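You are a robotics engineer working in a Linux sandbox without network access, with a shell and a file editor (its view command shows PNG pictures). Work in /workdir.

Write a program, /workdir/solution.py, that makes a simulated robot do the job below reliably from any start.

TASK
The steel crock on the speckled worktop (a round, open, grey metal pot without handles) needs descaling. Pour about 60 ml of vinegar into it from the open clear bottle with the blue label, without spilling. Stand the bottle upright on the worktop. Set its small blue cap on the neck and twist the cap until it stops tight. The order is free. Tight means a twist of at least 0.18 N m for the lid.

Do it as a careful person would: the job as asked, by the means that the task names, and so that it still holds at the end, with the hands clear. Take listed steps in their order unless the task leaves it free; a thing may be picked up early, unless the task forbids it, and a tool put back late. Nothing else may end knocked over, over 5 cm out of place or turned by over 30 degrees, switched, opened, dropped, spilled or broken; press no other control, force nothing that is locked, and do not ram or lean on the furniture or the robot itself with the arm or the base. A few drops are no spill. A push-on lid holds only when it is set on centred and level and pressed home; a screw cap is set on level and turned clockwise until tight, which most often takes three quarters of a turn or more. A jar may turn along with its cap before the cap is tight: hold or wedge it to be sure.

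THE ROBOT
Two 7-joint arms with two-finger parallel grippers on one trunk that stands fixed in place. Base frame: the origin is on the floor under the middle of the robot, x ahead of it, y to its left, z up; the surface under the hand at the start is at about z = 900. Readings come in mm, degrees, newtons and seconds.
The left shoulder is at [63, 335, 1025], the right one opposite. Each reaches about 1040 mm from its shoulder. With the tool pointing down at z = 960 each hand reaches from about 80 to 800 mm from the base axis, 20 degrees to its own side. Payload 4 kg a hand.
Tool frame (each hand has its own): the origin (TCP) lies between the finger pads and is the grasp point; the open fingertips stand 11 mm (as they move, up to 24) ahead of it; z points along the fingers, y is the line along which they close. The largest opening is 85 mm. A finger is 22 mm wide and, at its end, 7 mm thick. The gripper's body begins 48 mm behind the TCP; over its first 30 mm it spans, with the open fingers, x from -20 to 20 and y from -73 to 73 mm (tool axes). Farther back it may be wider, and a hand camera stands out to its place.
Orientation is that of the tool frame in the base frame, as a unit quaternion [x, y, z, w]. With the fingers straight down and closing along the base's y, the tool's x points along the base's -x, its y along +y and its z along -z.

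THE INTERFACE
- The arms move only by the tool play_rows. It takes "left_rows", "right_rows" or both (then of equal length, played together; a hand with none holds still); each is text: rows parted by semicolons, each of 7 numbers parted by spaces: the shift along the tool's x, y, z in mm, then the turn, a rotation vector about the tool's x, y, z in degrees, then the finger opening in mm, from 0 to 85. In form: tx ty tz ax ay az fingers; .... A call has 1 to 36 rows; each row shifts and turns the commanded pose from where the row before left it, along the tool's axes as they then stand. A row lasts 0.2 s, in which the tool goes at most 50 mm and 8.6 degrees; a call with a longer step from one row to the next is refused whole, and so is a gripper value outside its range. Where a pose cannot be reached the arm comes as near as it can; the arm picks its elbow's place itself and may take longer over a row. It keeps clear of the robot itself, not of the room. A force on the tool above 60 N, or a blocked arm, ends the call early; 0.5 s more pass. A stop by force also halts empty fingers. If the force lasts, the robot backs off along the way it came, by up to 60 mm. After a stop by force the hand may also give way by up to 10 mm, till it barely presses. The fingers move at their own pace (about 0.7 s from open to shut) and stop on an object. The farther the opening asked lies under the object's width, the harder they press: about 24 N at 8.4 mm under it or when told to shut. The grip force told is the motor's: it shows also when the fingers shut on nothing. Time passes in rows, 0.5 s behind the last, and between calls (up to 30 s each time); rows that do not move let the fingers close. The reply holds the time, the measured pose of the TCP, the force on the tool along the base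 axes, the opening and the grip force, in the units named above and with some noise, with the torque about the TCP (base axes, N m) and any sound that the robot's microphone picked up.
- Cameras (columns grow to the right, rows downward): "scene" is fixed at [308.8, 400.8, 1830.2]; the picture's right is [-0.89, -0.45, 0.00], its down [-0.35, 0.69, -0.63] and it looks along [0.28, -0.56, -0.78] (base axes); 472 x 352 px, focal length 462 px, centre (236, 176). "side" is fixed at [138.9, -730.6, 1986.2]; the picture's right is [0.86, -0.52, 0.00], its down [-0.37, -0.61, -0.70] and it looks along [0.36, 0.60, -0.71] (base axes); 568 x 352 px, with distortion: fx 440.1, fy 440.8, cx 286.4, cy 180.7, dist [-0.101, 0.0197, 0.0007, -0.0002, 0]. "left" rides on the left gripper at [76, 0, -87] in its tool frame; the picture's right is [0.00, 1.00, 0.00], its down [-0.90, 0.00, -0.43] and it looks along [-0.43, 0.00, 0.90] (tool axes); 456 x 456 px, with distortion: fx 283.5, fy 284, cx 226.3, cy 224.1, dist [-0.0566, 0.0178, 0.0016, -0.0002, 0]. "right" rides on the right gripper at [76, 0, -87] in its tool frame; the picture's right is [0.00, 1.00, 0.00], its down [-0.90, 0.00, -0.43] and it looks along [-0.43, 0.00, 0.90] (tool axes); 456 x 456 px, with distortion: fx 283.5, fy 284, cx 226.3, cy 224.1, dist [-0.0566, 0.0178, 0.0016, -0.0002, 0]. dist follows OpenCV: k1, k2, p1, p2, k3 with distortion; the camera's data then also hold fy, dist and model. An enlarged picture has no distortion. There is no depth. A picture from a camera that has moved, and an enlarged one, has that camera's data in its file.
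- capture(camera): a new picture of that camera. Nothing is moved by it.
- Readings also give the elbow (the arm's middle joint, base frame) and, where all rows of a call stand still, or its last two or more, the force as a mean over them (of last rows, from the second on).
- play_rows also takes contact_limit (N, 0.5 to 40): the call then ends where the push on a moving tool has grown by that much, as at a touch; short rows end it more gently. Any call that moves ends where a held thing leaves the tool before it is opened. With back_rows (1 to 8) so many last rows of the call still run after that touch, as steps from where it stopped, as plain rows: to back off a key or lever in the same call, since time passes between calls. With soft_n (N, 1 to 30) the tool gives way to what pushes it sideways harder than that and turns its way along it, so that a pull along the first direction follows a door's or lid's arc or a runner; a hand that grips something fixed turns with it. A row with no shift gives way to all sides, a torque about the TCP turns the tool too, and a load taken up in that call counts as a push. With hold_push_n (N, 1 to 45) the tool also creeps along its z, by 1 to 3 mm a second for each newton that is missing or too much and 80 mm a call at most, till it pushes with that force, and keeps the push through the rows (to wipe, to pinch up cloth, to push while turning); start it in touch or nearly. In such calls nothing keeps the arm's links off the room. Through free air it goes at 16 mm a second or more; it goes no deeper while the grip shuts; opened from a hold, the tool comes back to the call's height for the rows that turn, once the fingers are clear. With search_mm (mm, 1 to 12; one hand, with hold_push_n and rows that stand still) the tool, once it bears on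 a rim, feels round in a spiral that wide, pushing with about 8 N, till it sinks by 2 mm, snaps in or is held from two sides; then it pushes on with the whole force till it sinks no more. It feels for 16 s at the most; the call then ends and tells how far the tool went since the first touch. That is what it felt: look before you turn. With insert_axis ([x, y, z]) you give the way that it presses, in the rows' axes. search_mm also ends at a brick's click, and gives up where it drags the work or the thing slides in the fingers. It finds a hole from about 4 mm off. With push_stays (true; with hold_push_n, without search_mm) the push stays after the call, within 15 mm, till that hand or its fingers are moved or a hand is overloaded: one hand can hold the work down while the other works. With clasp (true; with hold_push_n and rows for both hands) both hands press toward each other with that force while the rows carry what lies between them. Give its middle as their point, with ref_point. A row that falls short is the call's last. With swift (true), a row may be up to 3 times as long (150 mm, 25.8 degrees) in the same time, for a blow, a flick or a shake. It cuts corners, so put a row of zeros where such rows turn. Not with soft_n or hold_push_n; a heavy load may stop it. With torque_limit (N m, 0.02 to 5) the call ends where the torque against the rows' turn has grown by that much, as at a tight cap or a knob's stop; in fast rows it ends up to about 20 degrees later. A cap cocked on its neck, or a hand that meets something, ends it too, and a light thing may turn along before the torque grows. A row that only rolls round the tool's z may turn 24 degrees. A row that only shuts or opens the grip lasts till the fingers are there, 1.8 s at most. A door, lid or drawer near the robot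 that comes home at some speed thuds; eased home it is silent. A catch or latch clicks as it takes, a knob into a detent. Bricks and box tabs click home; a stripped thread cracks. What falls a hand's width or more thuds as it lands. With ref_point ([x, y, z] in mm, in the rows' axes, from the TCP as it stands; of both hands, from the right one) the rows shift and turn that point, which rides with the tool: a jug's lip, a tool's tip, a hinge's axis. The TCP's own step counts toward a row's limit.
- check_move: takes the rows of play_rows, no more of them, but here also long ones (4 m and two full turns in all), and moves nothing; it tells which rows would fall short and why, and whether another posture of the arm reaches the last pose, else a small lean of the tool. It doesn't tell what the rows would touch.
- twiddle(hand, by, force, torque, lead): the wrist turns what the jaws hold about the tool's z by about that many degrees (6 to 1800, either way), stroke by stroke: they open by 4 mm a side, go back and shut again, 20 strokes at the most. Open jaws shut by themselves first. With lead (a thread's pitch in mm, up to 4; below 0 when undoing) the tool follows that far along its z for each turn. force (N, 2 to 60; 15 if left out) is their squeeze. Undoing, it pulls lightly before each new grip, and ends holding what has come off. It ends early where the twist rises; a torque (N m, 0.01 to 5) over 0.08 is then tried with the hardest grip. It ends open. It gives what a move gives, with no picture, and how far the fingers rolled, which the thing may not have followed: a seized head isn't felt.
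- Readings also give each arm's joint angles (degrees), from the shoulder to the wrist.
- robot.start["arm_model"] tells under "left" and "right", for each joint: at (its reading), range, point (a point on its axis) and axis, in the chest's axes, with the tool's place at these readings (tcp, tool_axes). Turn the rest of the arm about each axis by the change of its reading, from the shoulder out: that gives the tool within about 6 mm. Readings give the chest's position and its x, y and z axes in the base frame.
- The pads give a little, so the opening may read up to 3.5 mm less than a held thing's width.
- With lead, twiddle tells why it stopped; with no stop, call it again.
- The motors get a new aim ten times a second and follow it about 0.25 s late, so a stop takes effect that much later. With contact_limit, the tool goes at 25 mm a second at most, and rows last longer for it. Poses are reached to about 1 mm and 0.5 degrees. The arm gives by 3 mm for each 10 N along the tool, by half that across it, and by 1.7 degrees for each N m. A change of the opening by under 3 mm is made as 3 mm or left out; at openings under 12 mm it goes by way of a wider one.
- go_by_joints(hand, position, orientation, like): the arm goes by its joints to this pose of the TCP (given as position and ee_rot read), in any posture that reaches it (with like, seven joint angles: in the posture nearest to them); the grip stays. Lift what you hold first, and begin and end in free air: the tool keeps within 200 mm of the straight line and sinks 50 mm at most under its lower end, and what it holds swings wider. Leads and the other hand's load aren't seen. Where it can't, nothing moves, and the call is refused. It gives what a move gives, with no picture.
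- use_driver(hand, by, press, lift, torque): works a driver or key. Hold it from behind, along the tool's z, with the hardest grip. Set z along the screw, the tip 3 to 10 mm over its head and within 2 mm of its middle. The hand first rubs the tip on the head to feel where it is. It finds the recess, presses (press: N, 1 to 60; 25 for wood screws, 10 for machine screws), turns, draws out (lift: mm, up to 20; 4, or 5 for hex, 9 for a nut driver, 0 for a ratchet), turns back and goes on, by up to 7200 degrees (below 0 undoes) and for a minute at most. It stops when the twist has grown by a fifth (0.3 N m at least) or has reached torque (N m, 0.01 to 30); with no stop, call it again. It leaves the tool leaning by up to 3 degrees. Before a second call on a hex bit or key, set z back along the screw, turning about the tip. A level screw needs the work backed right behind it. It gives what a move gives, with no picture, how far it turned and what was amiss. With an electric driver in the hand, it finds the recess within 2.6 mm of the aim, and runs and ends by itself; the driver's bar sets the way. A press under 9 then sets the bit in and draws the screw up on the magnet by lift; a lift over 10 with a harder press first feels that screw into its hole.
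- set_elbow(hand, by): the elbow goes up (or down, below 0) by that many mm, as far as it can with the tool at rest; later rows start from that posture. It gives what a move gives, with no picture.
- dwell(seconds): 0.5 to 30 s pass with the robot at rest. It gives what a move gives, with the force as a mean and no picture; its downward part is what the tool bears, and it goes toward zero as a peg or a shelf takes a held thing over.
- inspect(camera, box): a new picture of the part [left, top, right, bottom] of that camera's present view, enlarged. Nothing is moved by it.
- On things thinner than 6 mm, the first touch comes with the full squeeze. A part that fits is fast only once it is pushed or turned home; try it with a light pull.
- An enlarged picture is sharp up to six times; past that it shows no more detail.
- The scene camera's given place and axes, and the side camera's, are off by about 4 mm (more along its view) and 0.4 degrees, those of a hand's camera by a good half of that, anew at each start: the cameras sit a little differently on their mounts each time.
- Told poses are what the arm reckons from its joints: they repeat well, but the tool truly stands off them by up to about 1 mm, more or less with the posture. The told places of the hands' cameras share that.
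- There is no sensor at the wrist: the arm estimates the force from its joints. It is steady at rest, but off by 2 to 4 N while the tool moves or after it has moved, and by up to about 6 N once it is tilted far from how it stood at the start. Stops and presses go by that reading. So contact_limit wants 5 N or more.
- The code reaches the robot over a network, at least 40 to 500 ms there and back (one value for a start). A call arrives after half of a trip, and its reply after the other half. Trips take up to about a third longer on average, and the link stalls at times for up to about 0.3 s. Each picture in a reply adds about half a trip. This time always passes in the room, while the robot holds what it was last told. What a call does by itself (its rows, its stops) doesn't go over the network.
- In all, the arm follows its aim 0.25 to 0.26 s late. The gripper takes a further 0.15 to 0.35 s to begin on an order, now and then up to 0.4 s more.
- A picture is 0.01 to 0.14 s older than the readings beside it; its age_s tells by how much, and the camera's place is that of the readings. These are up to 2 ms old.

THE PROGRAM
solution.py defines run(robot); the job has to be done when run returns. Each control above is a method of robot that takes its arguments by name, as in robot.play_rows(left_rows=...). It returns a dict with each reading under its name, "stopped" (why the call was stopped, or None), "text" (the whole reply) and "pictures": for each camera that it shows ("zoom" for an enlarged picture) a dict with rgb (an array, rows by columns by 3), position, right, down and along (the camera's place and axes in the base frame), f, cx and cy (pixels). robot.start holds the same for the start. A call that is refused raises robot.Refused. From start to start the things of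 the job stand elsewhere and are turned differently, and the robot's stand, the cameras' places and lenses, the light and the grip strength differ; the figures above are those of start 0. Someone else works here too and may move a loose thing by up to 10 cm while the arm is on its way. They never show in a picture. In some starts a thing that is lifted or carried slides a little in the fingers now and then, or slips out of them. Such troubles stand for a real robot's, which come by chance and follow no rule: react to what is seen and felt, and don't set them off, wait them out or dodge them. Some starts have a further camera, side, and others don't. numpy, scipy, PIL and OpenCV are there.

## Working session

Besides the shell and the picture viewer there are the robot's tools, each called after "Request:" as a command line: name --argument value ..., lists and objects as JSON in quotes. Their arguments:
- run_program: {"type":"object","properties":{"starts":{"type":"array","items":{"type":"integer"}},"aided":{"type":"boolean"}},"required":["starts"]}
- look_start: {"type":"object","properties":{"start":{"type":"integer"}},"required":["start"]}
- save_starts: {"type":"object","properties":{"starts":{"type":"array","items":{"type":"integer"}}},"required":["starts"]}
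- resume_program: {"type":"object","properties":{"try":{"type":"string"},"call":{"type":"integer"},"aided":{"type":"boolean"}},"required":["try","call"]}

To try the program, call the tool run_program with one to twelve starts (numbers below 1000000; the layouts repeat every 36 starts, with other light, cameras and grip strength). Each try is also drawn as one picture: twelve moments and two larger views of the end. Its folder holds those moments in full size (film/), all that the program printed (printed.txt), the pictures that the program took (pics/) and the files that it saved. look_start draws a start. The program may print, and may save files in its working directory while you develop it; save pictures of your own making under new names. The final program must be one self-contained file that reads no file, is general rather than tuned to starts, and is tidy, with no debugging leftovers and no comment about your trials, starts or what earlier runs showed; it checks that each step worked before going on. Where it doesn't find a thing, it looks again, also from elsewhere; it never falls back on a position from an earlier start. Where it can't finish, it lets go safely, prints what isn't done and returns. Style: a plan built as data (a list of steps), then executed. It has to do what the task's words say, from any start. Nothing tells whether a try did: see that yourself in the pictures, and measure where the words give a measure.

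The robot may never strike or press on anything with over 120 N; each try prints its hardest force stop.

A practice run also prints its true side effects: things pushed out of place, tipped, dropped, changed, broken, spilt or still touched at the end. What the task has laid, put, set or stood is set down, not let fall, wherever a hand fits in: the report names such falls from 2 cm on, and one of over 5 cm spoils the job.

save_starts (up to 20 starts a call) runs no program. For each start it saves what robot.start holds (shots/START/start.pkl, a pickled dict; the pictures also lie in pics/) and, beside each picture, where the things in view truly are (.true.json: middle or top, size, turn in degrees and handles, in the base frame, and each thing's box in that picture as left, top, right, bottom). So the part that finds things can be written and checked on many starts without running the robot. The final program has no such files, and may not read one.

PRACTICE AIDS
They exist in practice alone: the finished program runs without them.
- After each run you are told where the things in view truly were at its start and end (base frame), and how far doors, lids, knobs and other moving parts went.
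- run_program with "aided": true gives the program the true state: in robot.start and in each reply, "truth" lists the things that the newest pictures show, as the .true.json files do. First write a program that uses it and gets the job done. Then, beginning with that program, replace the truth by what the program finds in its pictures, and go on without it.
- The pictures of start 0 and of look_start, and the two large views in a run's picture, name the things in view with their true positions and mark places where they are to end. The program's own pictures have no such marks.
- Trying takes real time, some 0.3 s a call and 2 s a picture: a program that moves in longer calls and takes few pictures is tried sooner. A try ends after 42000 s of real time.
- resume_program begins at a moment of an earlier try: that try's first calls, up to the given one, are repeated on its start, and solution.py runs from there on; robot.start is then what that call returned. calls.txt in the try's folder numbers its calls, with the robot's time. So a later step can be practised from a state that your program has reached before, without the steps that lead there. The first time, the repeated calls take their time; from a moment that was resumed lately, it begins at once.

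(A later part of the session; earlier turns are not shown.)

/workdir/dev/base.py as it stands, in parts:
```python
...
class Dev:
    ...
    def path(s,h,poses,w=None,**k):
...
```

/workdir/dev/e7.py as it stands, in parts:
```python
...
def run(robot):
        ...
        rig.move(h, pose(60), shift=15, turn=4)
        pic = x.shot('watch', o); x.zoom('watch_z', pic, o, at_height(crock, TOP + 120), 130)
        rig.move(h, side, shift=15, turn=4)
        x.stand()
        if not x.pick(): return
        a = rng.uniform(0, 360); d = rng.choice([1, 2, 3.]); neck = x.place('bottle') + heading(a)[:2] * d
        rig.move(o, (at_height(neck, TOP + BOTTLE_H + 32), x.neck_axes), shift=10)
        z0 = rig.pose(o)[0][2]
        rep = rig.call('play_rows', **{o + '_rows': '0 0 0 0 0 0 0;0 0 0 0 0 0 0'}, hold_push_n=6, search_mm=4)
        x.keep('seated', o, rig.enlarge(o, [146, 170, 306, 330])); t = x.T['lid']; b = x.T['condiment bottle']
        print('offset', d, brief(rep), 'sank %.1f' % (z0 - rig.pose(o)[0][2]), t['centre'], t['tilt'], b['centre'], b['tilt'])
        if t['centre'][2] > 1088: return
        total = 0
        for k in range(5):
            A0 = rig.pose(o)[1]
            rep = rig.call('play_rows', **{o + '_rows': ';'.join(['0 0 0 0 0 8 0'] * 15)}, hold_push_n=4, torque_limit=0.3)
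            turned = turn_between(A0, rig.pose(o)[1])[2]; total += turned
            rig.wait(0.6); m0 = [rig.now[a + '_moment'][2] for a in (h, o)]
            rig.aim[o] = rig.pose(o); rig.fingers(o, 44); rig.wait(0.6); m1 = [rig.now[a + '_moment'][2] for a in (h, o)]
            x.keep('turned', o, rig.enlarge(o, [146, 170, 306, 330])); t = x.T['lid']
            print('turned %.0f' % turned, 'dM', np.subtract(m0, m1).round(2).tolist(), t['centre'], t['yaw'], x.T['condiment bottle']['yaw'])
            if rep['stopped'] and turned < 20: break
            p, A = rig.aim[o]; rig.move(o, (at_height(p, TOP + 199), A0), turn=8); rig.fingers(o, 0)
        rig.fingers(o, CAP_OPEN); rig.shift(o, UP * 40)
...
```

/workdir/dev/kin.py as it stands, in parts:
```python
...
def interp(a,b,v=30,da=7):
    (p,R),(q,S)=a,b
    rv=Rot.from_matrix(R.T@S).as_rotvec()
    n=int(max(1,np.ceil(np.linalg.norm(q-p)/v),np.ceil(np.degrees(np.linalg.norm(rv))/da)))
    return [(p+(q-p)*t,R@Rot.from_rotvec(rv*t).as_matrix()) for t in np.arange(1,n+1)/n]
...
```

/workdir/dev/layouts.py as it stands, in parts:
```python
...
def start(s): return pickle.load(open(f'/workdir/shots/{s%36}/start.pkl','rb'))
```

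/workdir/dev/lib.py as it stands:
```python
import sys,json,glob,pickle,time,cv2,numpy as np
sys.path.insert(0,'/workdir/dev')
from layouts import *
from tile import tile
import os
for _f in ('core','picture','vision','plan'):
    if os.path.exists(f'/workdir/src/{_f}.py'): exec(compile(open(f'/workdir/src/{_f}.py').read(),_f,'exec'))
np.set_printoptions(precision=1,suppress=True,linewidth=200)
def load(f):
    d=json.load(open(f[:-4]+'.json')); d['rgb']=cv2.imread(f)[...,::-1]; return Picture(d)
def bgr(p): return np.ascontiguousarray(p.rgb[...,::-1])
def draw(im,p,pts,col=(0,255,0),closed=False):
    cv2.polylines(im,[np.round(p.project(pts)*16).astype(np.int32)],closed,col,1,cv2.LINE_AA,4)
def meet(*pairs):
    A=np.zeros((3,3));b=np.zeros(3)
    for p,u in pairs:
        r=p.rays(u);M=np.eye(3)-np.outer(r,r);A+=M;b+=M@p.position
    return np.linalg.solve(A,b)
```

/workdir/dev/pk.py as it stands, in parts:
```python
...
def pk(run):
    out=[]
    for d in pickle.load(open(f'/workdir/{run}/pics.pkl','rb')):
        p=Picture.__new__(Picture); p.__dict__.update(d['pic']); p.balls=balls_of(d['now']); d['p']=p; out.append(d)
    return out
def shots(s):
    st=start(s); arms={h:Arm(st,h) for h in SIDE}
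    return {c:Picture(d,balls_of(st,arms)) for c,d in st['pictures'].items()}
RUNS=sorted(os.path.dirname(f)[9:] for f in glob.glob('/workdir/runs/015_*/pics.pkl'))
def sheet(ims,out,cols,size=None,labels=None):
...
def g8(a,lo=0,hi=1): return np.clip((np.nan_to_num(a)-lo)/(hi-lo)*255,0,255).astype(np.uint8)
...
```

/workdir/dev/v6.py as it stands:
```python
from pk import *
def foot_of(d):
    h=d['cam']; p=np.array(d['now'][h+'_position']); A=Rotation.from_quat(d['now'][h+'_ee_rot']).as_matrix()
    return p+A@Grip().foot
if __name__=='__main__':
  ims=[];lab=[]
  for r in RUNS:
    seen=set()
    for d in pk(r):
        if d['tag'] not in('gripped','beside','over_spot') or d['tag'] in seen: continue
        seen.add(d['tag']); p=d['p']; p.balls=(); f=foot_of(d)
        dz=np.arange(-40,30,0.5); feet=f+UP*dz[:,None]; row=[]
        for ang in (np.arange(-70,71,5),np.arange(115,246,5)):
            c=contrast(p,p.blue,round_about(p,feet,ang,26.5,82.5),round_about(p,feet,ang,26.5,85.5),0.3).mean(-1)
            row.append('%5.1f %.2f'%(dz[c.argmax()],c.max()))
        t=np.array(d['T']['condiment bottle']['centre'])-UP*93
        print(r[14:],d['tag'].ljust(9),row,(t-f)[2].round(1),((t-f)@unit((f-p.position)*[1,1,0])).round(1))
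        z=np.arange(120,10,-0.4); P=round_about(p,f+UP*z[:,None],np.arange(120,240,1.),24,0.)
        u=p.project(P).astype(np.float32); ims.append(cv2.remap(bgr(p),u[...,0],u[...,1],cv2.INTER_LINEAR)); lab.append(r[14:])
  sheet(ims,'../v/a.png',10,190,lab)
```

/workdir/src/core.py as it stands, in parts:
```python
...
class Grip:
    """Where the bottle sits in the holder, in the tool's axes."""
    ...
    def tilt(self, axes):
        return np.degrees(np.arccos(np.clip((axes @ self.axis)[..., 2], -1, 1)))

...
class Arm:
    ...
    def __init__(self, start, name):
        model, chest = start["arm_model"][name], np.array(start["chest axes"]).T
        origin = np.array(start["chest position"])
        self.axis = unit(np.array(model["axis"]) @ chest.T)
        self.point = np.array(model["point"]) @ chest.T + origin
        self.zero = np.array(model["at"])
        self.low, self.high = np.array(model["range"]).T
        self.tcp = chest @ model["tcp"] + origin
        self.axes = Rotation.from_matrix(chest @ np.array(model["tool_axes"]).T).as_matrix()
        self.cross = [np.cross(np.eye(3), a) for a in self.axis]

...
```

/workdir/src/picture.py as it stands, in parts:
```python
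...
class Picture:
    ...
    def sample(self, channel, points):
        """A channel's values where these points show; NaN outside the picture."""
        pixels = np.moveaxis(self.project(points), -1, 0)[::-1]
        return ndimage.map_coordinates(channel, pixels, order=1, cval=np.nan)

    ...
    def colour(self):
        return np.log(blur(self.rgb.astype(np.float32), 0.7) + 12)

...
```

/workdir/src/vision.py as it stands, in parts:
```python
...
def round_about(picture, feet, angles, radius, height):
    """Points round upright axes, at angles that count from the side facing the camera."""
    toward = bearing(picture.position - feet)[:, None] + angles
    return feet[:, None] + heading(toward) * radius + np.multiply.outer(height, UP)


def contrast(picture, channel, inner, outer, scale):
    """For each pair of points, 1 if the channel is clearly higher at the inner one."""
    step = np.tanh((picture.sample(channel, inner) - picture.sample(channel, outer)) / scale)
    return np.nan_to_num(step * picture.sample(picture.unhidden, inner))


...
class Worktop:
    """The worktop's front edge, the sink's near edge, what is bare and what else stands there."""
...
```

View /workdir/v/a.png

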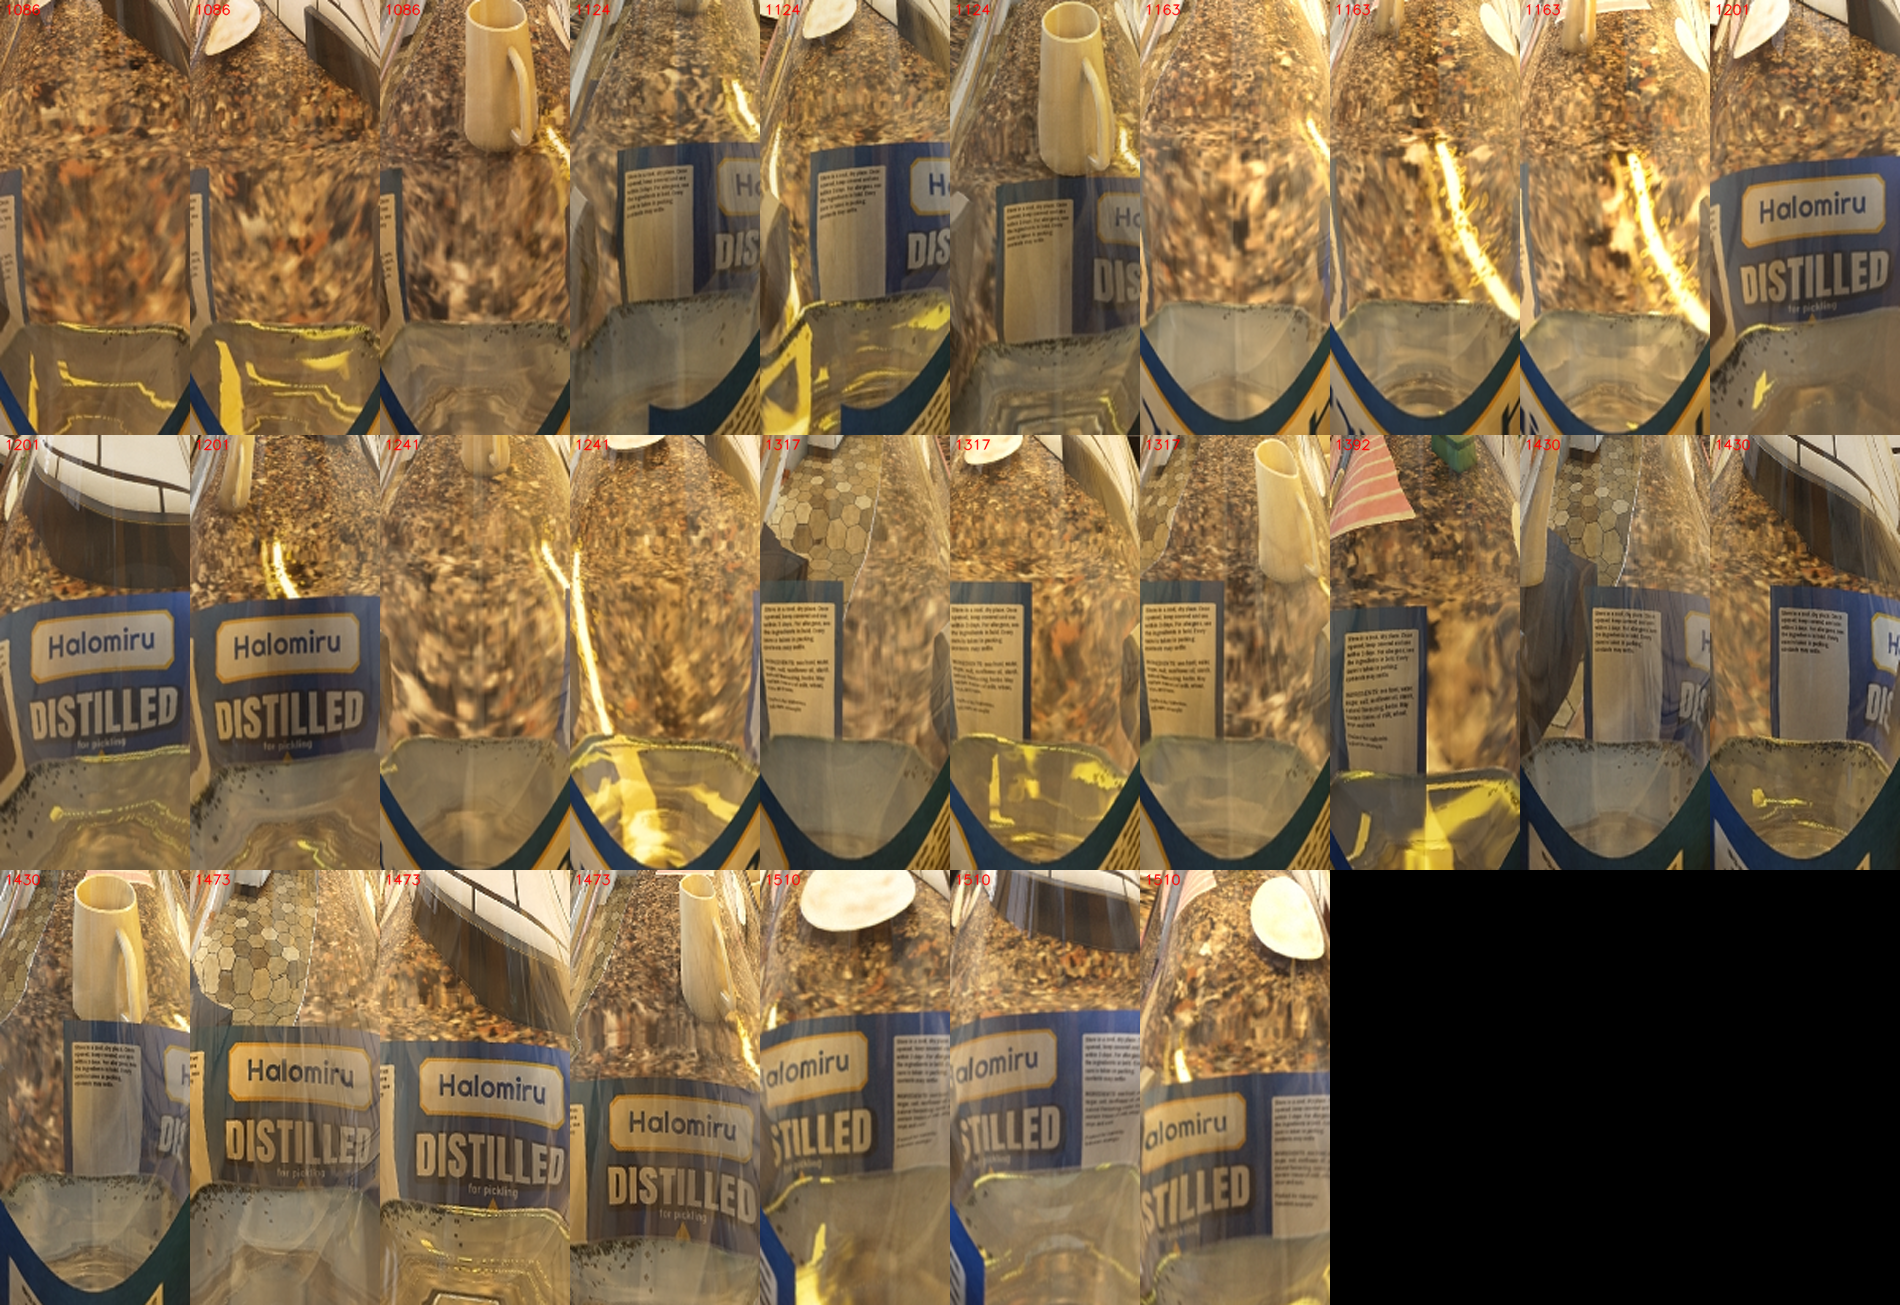

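```bash
cd /workdir
cd dev; ls ../runs/014_start90037/pics ../runs/010_start61/pics ../runs/013_start2/pics; cat > v7.py <<'EOF'
from v6 import *
def data():
    out=[]
    for r in RUNS:
        for d in pk(r):
            if d['tag'] in('gripped','lifted','beside','over_spot','stood'):
                d['p'].balls=(); out.append((r[14:]+d['tag'][:3],d['p'],foot_of(d)))
    for r in sorted(glob.glob('../runs/014_*')):
        fs=[f for f in sorted(glob.glob(r+'/pics/*zoom*.png'))]
        if not os.path.exists(r+'/log.pkl'): continue
        for f in fs:
            p=load(f); a=np.radians(CAMERA_TILT)
            y=p.axes[0]; z=p.axes[2]*np.cos(a)-p.axes[1]*np.sin(a); x=np.cross(y,z); A=np.array([x,y,z]).T
            if abs(Grip().tilt(A))>3: continue
            out.append((r[17:]+'_'+os.path.basename(f)[:3],p,p.position-A@CAMERA_AT+A@Grip().foot))
    return out
if __name__=='__main__':
  D=data(); print([d[0] for d in D][-40:])
  ims=[];lab=[]
  sel=[d for d in D if d[0][-3:] in('gri','bes')][::2][:9]+[d for i,d in enumerate(D) if '_' in d[0] and (i+1==len(D) or D[i+1][0].split('_')[0]!=d[0].split('_')[0])]
  rows=[[],[],[]]
  for n,p,f in sel:
    z=np.arange(100,0,-0.5); P=round_about(p,f+UP*z[:,None],np.arange(135,226,1.),24,0.)
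    C=np.dstack([np.nan_to_num(p.sample(p.colour[...,k],P)) for k in range(3)])
    rows[0].append(np.clip(np.exp(C[...,::-1])*1.3-12,0,255).astype(np.uint8)); rows[1].append(g8(C[...,0]-C[...,1],-0.2,0.5)); rows[2].append(g8(C[...,2]-C[...,1],-0.8,0.4)); lab.append(n)
  sheet(sum(rows,[]),'../v/a.png',len(sel),2000//len(sel),lab*3)
EOF
python v7.py
```

```text
../runs/010_start61/pics:
000_left.json
000_left.png
000_right.json
000_right.png
000_scene.json
000_scene.png
000_side.json
000_side.png
001_right.json
001_right.png
006_left.json
006_left.png
012_zoom.json
012_zoom.png
013_zoom.json
013_zoom.png
016_left.json
016_left.png
020_zoom.json
020_zoom.png
024_zoom.json
024_zoom.png
030_zoom.json
030_zoom.png
038_left.json
038_left.png

../runs/013_start2/pics:
000_left.json
000_left.png
000_right.json
000_right.png
000_scene.json
000_scene.png
000_side.json
000_side.png
014_left.json
014_left.png
019_zoom.json
019_zoom.png
021_left.json
021_left.png
027_zoom.json
027_zoom.png
028_right.json
028_right.png
034_left.json
034_left.png

../runs/014_start90037/pics:
000_left.json
000_left.png
000_right.json
000_right.png
000_scene.json
000_scene.png
000_side.json
000_side.png
014_left.json
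014_left.png
019_zoom.json
019_zoom.png
021_left.json
021_left.png
029_right.json
029_right.png
033_zoom.json
033_zoom.png
['1392lif', '1392gri', '1392lif', '1392gri', '1392lif', '1392gri', '1392lif', '1430gri', '1430lif', '1430bes', '1430ove', '1430sto', '1473gri', '1473lif', '1473bes', '1473ove', '1473sto', '1510gri', '1510lif', '1510bes', '1510ove', '1510sto', '11284_017', '11284_032', '2054_019', '252111_019', '252111_033', '35976_018', '396_017', '432043_019', '432043_034', '720009_018', '720009_033', '7312_019', '844429_020', '844429_035', '90037_019', '90037_033', '972014_017', '972014_032']
```

View /workdir/v/a.png

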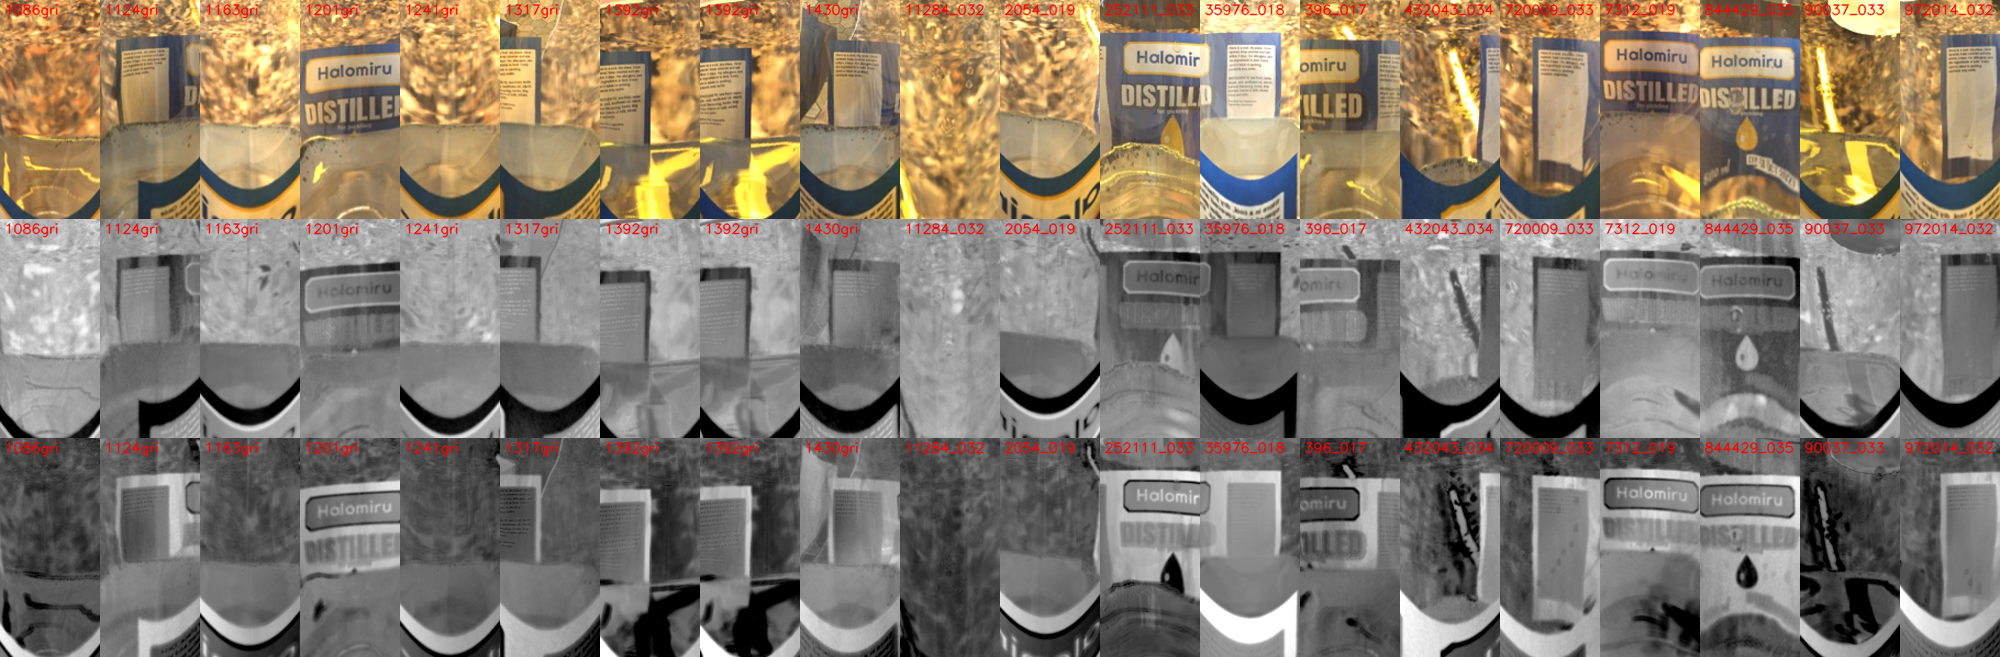

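```bash
cd /workdir; cat >> src/vision.py <<'EOF'


def label_shift(picture, foot):
    """How far above its due place the top edge of the held bottle's label shows."""
    shifts = np.arange(-45, 25, 0.5)
    feet = foot + np.multiply.outer(shifts, UP)
    score = 0
    for angles, edge in (np.arange(-70, 71, 5), LABEL_HIGH), (np.arange(115, 246, 5), LABEL_HIGH - 3):
        under, over = (round_about(picture, feet, angles, BOTTLE_R, edge + off) for off in (-1.5, 1.5))
        blue = np.nan_to_num(np.clip(picture.sample(picture.blue, under) * 3 + 1.5, 0, 1))
        score = score + (contrast(picture, picture.blue, under, over, 0.3) * blue).mean(-1)
    return shifts[np.argmax(score)], score.max()
EOF
cd dev; python -c "import matplotlib" ; cat > v8.py <<'EOF'
from v7 import *
D=data()
def feats(p,f):
    z=np.arange(110,15,-0.5); ang=np.arange(140,221,1.); P=round_about(p,f+UP*z[:,None],ang,24,0.)
    C=np.dstack([p.sample(p.colour[...,k],P) for k in range(3)])
    red=C[...,0]-C[...,1]; blue=C[...,2]-C[...,1]; L=C[...,1]
    d=lambda a,k=4: np.abs(a[:,k:]-a[:,:-k])
    return z,C,[np.nanmean(d(red),1)/0.06,np.nanmedian(d(red),1)/0.04,np.nanmedian(d(L),1)/0.15]
ims=[];lab=[]
sel=[d for d in D if d[0][-3:] in('gri','bes') or '_' in d[0]]
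sel=[d for i,d in enumerate(sel) if not (d[0].startswith('1392') and sel[i-1][0].startswith('1392'))]
for n,p,f in sel:
    sh,sc=label_shift(p,f); z,C,F=feats(p,f+UP*sh)
    im=np.hstack([np.clip(np.nan_to_num(np.exp(C[...,::-1]))*1.3-12,0,255).astype(np.uint8),np.zeros((len(z),60,3),np.uint8)])
    im=cv2.resize(im,None,fx=1.5,fy=1.5)
    for v,col in zip(F,[(0,0,255),(0,255,0),(255,255,0)]):
        cv2.polylines(im,[np.c_[122+np.clip(np.nan_to_num(v),0,1.5)*58,np.arange(len(z))*1.5].astype(np.int32)],False,col)
    cv2.line(im,(110,int((110-45)*3)),(125,int((110-45)*3)),(255,255,255))
    ims.append(im); lab.append('%s %.0f %.2f'%(n,sh,sc))
sheet(ims,'../v/a.png',10,200,lab)
EOF
python v8.py 2>&1 | grep -v Warn | tail -3
```

```text
Traceback (most recent call last):
  File "<string>", line 1, in <module>
    import matplotlib
ModuleNotFoundError: No module named 'matplotlib'
```

View /workdir/v/a.png

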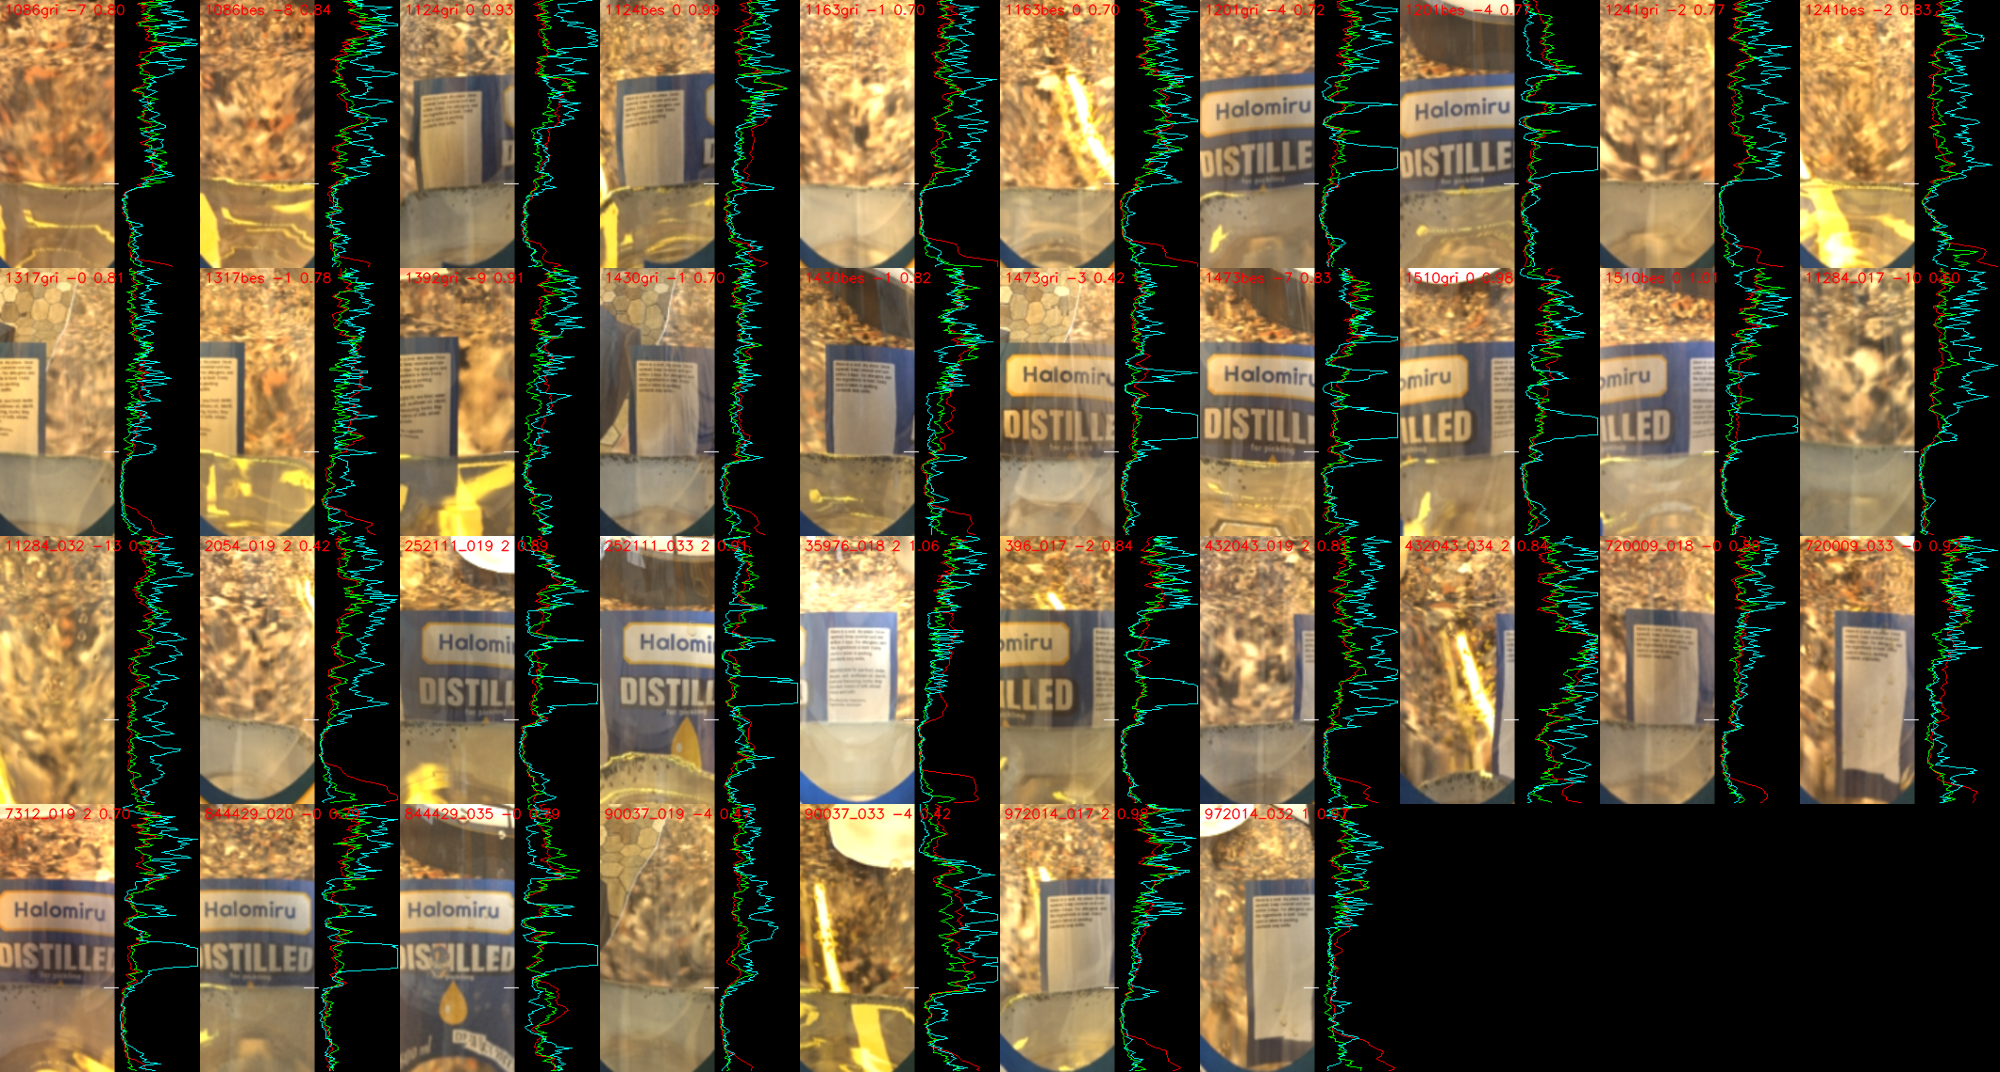

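```bash
cd /workdir; cat >> src/vision.py <<'EOF'


LEVELS = np.arange(18.0, 116.0, 0.5)


def level_scores(picture, foot):
    """For each of LEVELS, how much the bottle's far wall looks like the vinegar's surface there.

    The vinegar hides what is behind it: under its edge there is no speckle and no label.
    """
    wall = round_about(picture, foot + np.multiply.outer(LEVELS, UP), np.arange(145.0, 216), BOTTLE_R - 2.5, 0.0)
    red, green, blue = (picture.sample(picture.colour[..., i], wall) for i in range(3))
    looks = np.nan_to_num(np.stack([3 * (red - green), blue - green, 0.7 * green]))
    change = np.linalg.norm((looks[..., 4:] - looks[..., :-4])[[0, 2]], axis=0)
    busy = np.log(np.percentile(change, 70, axis=1) + 0.2 * np.nan_to_num(blue - red > -0.15).mean(1) + 0.02)
    edge = np.tanh(np.linalg.norm(ndimage.gaussian_filter(looks, (0, 2.5, 2), order=(0, 1, 0)), axis=0) * 25).mean(1)
    scores = np.zeros(len(LEVELS))
    for i, level in enumerate(LEVELS):
        under, over = busy[(LEVELS > 24) & (LEVELS < level - 2)], busy[(LEVELS > level) & (LEVELS < level + 15)]
        if len(under) > 3 and len(over) > 10:
            scores[i] = max(over.mean() - (under.mean() + under[-20:].mean()) / 2, 0) * edge[i]
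    return scores
EOF
cd dev; cat > v9.py <<'EOF'
from v7 import *
D=data(); rows={}
for n,p,f in D:
    sh,sc=label_shift(p,f); s=level_scores(p,f+UP*sh); i=s.argmax(); j=np.where(np.abs(LEVELS-LEVELS[i])>5,s,0).argmax()
    key=n.split('_')[0] if '_' in n else n[:4]
    rows.setdefault(key,[]).append('%4.1f %.2f (%3.0f %.2f)'%(LEVELS[i],s[i],LEVELS[j],s[j]))
for k,v in rows.items(): print(k.ljust(7),' | '.join(v[:5]))
EOF
python v9.py
```

```text
1086    45.0 0.90 ( 50 0.27) | 44.5 0.53 ( 52 0.24) | 46.5 0.49 ( 94 0.22) | 45.5 0.95 ( 51 0.41) | 45.5 0.82 ( 51 0.36)
1124    43.0 0.91 ( 48 0.24) | 43.0 0.83 ( 48 0.23) | 44.5 0.59 ( 39 0.22) | 43.5 0.59 ( 38 0.20) | 45.0 0.73 ( 51 0.28)
1163    44.5 1.26 ( 52 0.49) | 43.5 1.36 ( 49 0.52) | 44.0 1.10 ( 51 0.43) | 43.5 1.05 ( 54 0.58) | 44.5 1.11 ( 50 0.39)
1201    43.0 1.46 ( 48 0.94) | 43.5 1.39 ( 49 0.95) | 43.0 1.31 ( 48 0.95) | 42.5 1.42 ( 48 1.20) | 42.0 1.52 ( 48 1.26)
1241    46.0 1.33 ( 52 0.57) | 46.0 0.85 ( 52 0.35) | 46.0 0.55 ( 52 0.21)
1317    43.5 0.79 ( 50 0.15) | 44.0 0.83 ( 50 0.26) | 43.5 0.47 ( 34 0.34) | 44.0 1.07 ( 50 0.30) | 43.5 1.13 ( 50 0.44)
1392    44.0 0.37 ( 80 0.21) | 40.5 0.48 ( 75 0.27) | 43.5 0.46 ( 79 0.22) | 41.5 0.54 ( 76 0.27) | 43.5 0.40 ( 78 0.22)
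1430    41.5 0.55 ( 76 0.25) | 41.5 0.71 ( 47 0.23) | 44.0 0.59 ( 76 0.39) | 43.5 0.58 ( 76 0.16) | 41.5 0.56 ( 76 0.29)
1473    42.5 1.01 ( 49 0.64) | 41.5 1.03 ( 48 0.66) | 42.5 1.03 ( 48 0.69) | 42.5 1.07 ( 50 0.50) | 44.5 1.13 ( 51 0.68)
1510    43.5 1.07 ( 49 0.72) | 43.5 1.09 ( 49 0.74) | 44.0 1.40 ( 50 0.70) | 43.0 0.97 ( 48 0.62) | 43.0 0.93 ( 48 0.76)
11284   47.5 0.93 ( 54 0.36) | 70.0 0.18 ( 64 0.12)
2054    44.5 0.74 ( 50 0.31)
252111  44.0 1.14 ( 50 0.67) | 32.5 0.55 ( 50 0.22)
35976   45.0 0.72 ( 98 0.30)
396     43.0 1.08 ( 48 0.93)
432043  44.0 0.89 ( 50 0.50) | 52.0 0.21 ( 44 0.21)
720009  44.0 0.52 ( 78 0.24) | 77.5 0.32 ( 66 0.15)
7312    46.0 1.32 ( 52 0.89)
844429  46.0 1.38 ( 52 0.77) | 79.5 0.21 ( 50 0.09)
90037   45.0 0.67 ( 64 0.26) | 43.0 0.99 ( 48 0.41)
972014  43.0 0.43 ( 78 0.43) | 77.5 0.19 ( 66 0.13)
```

```bash
cd /workdir/dev; cat > v10.py <<'EOF'
from v7 import *
import itertools
D=[d for d in data()]; pre=[]
post={'11284_032':0,'252111_033':32,'432043_034':26,'720009_033':0,'844429_035':0,'90037_033':42,'972014_032':0}
for n,p,f in D:
    sh,sc=label_shift(p,f); wall = round_about(p, f+UP*sh + np.multiply.outer(LEVELS, UP), np.arange(140.0, 221), 24, 0.0)
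    pre.append((n,[p.sample(p.colour[..., i], wall) for i in range(3)]))
def sc(C,pct,wl,wb,floor,k):
    red,green,blue=C
    looks = np.nan_to_num(np.stack([3 * (red - green), blue - green, 0.7 * green]))
    d=looks[..., k:] - looks[..., :-k]; change=np.hypot(d[0],d[2]*wl)
    v=np.percentile(change,pct,axis=1) if pct else change.mean(1)
    busy = np.log(v + wb * np.nan_to_num(blue - red > -0.15).mean(1) + floor)
    edge = np.tanh(np.linalg.norm(ndimage.gaussian_filter(looks, (0, 2.5, 2), order=(0, 1, 0)), axis=0) * 25).mean(1)
    s=np.zeros(len(LEVELS))
    for i, level in enumerate(LEVELS):
        under, over = busy[(LEVELS > 27) & (LEVELS < level - 2)], busy[(LEVELS > level) & (LEVELS < level + 15)]
        if len(under) > 3 and len(over) > 10: s[i] = max(over.mean() - (under.mean() + under[-20:].mean()) / 2, 0) * edge[i]
    return s
res=[]
for pr in itertools.product((0,70,85),(0,0.5,1),(0.2,0.6),(0.02,),(4,10)):
    r=[];fp=[];tr=[]
    for n,C in pre:
        s=sc(C,*pr)
        if n in post:
            fp.append(s[LEVELS>max(post[n]+10,38)].max()); continue
        t=s[np.abs(LEVELS-44)<=4].max(); r.append(s[LEVELS>=53].max()/t); tr.append(t)
    res.append((max(r),np.mean(r),min(tr),max(fp),pr))
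for r in sorted(res)[:10]: print(np.round(r[:4],2).tolist(),r[4])
EOF
python v10.py
```

```text
[0.66, 0.3, 0.31, 0.22] (0, 1, 0.2, 0.02, 4)
[0.73, 0.31, 0.17, 0.33] (85, 1, 0.2, 0.02, 4)
[0.73, 0.31, 0.2, 0.33] (85, 1, 0.6, 0.02, 4)
[0.73, 0.33, 0.31, 0.29] (0, 1, 0.6, 0.02, 4)
[0.76, 0.35, 0.3, 0.22] (70, 1, 0.2, 0.02, 4)
[0.83, 0.36, 0.35, 0.3] (70, 1, 0.6, 0.02, 4)
[0.84, 0.37, 0.27, 0.32] (0, 0.5, 0.6, 0.02, 4)
[0.84, 0.35, 0.27, 0.24] (0, 0.5, 0.2, 0.02, 4)
[0.88, 0.36, 0.27, 0.37] (70, 1, 0.6, 0.02, 10)
[0.97, 0.41, 0.31, 0.3] (70, 0.5, 0.2, 0.02, 4)
```

```bash
cd /workdir; python - <<'EOF'
s=open('src/vision.py').read()
s=s.replace("np.arange(145.0, 216)","np.arange(140.0, 221)").replace("np.percentile(change, 70, axis=1)","change.mean(1)").replace("(LEVELS > 24)","(LEVELS > 27)")
open('src/vision.py','w').write(s)
import numpy as np
z=np.arange(7,186,1.)+.5; u=np.arange(-24,24,.25)+.125
for prof in ([(0,24),(88,24),(155,10.5),(186,10.5)],[(0,24),(92,24),(120,18),(150,11),(186,10.5)]):
  r=np.interp(z,*np.array(prof).T)[:,None]; w=2*np.sqrt(np.maximum(r*r-u*u,0))*.25
  print('full',w.sum()/1000)
  for head in (1,2,3):
    V=lambda t:(w*((z[:,None]-186)*np.cos(np.radians(t))+(u+10.5)*np.sin(np.radians(t))<head)).sum()/1000
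    print(head,[(t,round(V(t))) for t in (60,70,75,78,81,84,87,90,92,93.5,96,97,98,100)])
EOF
```

```text
full 223.1618954321755
1 [(60, 218), (70, 212), (75, 199), (78, 183), (81, 156), (84, 121), (87, 85), (90, 50), (92, 29), (93.5, 16), (96, 3), (97, 1), (98, 0), (100, 0)]
2 [(60, 218), (70, 214), (75, 203), (78, 188), (81, 162), (84, 128), (87, 91), (90, 56), (92, 34), (93.5, 20), (96, 4), (97, 2), (98, 0), (100, 0)]
3 [(60, 219), (70, 215), (75, 206), (78, 192), (81, 168), (84, 134), (87, 98), (90, 62), (92, 40), (93.5, 25), (96, 7), (97, 3), (98, 1), (100, 0)]
full 226.1591046363852
1 [(60, 220), (70, 215), (75, 201), (78, 185), (81, 158), (84, 123), (87, 86), (90, 51), (92, 30), (93.5, 17), (96, 3), (97, 1), (98, 0), (100, 0)]
2 [(60, 221), (70, 216), (75, 205), (78, 190), (81, 164), (84, 129), (87, 92), (90, 57), (92, 35), (93.5, 21), (96, 5), (97, 2), (98, 1), (100, 0)]
3 [(60, 222), (70, 218), (75, 208), (78, 194), (81, 170), (84, 136), (87, 99), (90, 63), (92, 41), (93.5, 26), (96, 8), (97, 4), (98, 2), (100, 0)]
```

```bash
cd /workdir; grep -h -A4 "^offset" runs/015_start1086/printed.txt runs/015_start1201/printed.txt runs/015_start1317/printed.txt | cut -c1-420; cat runs/016_start1510/printed.txt | cut -c1-250 | head -30; cd dev; python - <<'EOF'
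from pk import *
L=pickle.load(open('../runs/015_start1086/log.pkl','rb'))
for n,k,r in L:
    if 'search_mm' in k or ('torque_limit' in k and r['stopped']): print(r['stopped'],'|',r['text'][:600].replace('\n',' ; '),'\n')
a=shots(29)['side'];b=shots(20)['side']
k=568/700
for name,u,v in (('front',(200,128),(180,155)),('back',(155,105),(148,135)),('low',(180,148),(165,170))): print(name,meet((a,np.array(u)*k),(b,np.array(v)*k)))
print(start(0)['arm_model']['left']['range'])
EOF
```

```text
offset 1.0 {'t': 90.8, 'the right tool went since the first touch': [1.2, 2.1, -11.5]} sank 17.1 [393.0, -158.0, 1084.0] 0 [393.0, -158.0, 993.0] 0
turned 120 dM [-0.01, -0.01] [393.0, -158.0, 1082.0] 179.0 -165.0
turned 120 dM [0.16, 0.05] [393.0, -158.0, 1081.0] 60.0 -165.0
turned 32 dM [-0.14, 0.11] [393.0, -158.0, 1081.0] 28.0 -165.0
turned 2 dM [0.11, -0.1] [392.0, -158.0, 1081.0] 29.0 -166.0
--
offset 1.0 {'t': 96.7, 'the right tool went since the first touch': [-0.6, 1.4, -11.5]} sank 16.8 [482.0, 21.0, 1084.0] 0 [482.0, 21.0, 993.0] 0
turned 120 dM [0.06, -0.03] [482.0, 21.0, 1082.0] 31.0 12.0
turned 120 dM [-0.05, 0.06] [482.0, 21.0, 1081.0] -89.0 12.0
turned 17 dM [0.05, -0.08] [482.0, 21.0, 1081.0] -107.0 11.0
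--
offset 1.0 {'t': 124.9, 'the right tool went since the first touch': [0.7, -1.9, 0.0]} sank 17.0 [403.0, -221.0, 1084.0] 1 [402.0, -220.0, 993.0] 1
turned 119 dM [0.06, -0.17] [402.0, -220.0, 1082.0] 117.0 -118.0
turned 120 dM [-0.1, -0.13] [402.0, -220.0, 1081.0] -3.0 -118.0
turned 29 dM [0.16, -0.29] [402.0, -221.0, 1081.0] -29.0 -119.0
turned 4 dM [0.23, -0.2] [402.0, -221.0, 1081.0] -28.0 -119.0
(130.0, -15.0) 42.1
3.8 (126.0, -15.0) 0.05 -0.04  | 7.6 (122.0, -15.0) 0.02 -0.05  | 11.8 (118.0, -15.0) 0.11 -0.06  | 15.9 (114.0, -15.0) 0.08 -0.03  | 19.8 (111.0, -15.0) 0.20 -0.10  | 23.7 (107.0, -15.0) 0.21 -0.17  | 27.7 (104.0, -15.0) 0.22 -0.22  | 31.7 (100.0, -
stopped in row 2 (right hand): it sank and bears again, or is held from two sides; the commanded pose is now the measured one | t: 90.8 ; left_position: [392.6, -159.3, 957.9] ; left_ee_rot: [0.542, -0.541, 0.454, 0.455] ; left_ft_force: [0.9, 0.1, -1.3] ; left_mean force: [-0.32, 0.12, -1.67] ; left_moment: [-0.14, -0.35, 0.24] ; left_width: 50.5 ; left_grasp_force: 39.3 ; left_joint angles: [-1.9, 58.3, -46.0, 118.5, 64.9, -40.6, 5.5] ; left_elbow: [414.8, 348.9, 1249.9] ; right_position: [393.8, -158.3, 1101.0] ; right_ee_rot: [0.966, 0.259, -0.006, 0.002] ; right_ft_force: [0.8, -0.7, -0.4] ; right_mean force: [-0.08, 0.51, 5.23] ; right_moment: [0.2, 0.13, 0.01] ; right_width: 31.7 ; right_grasp_force: 40.9 ; right_joint angles: [13.2, 9.9, -16.9, 

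stopped in row 5 (right hand): the torque grew by the amount asked; the commanded pose is now the measured one | t: 118.5 ; left_position: [392.2, -159.2, 958.1] ; left_ee_rot: [-0.537, 0.544, -0.453, -0.459] ; left_ft_force: [-0.3, 0.7, -1.8] ; left_moment: [-0.46, -0.45, 0.06] ; left_width: 50.5 ; left_grasp_force: 40.1 ; left_joint angles: [-2.4, 58.9, -46.3, 117.8, 67.2, -40.3, 4.3] ; left_elbow: [417.1, 352.0, 1245.9] ; right_position: [393.2, -157.7, 1096.6] ; right_ee_rot: [1.0, -0.01, -0.018, 0.007] ; right_ft_force: [-0.2, 0.1, -1.3] ; right_moment: [-0.05, -0.04, 0.18] ; right_width: 31.4 ; right_grasp_force: 40.9 ; right_joint angles: [17.1, 10.8, -12.2, 85.4, 1.9, 86.3, -30.5] ; right_elbow: [135.8, -313.1, 1437.9] ; right jo 

stopped in row 2 (right hand): the torque grew by the amount asked; the commanded pose is now the measured one | t: 125.5 ; left_position: [391.4, -159.0, 957.9] ; left_ee_rot: [-0.535, 0.547, -0.451, -0.459] ; left_ft_force: [-0.8, 0.0, -1.7] ; left_moment: [-0.21, -0.43, 0.28] ; left_width: 50.5 ; left_grasp_force: 39.6 ; left_joint angles: [-2.5, 58.8, -46.5, 117.7, 67.8, -39.9, 3.8] ; left_elbow: [417.0, 353.0, 1247.0] ; right_position: [392.9, -157.4, 1099.5] ; right_ee_rot: [0.969, 0.245, -0.022, 0.008] ; right_ft_force: [1.4, 1.0, -0.9] ; right_moment: [-0.12, -0.14, -0.03] ; right_width: 31.4 ; right_grasp_force: 41.1 ; right_joint angles: [14.9, 11.3, -15.8, 84.6, 3.3, 87.3, -2.5] ; right_elbow: [139.0, -314.8, 1438.0] ; right j 

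front [  31.8  -37.4 1519.8]
back [ -52.4   30.1 1573.8]
low [ -23.1  -54.7 1483.5]
[[-175.0, 175.0], [-126.0, 126.0], [-175.0, 175.0], [2.0, 145.0], [-175.0, 175.0], [-117.0, 117.0], [-175.0, 175.0]]
```

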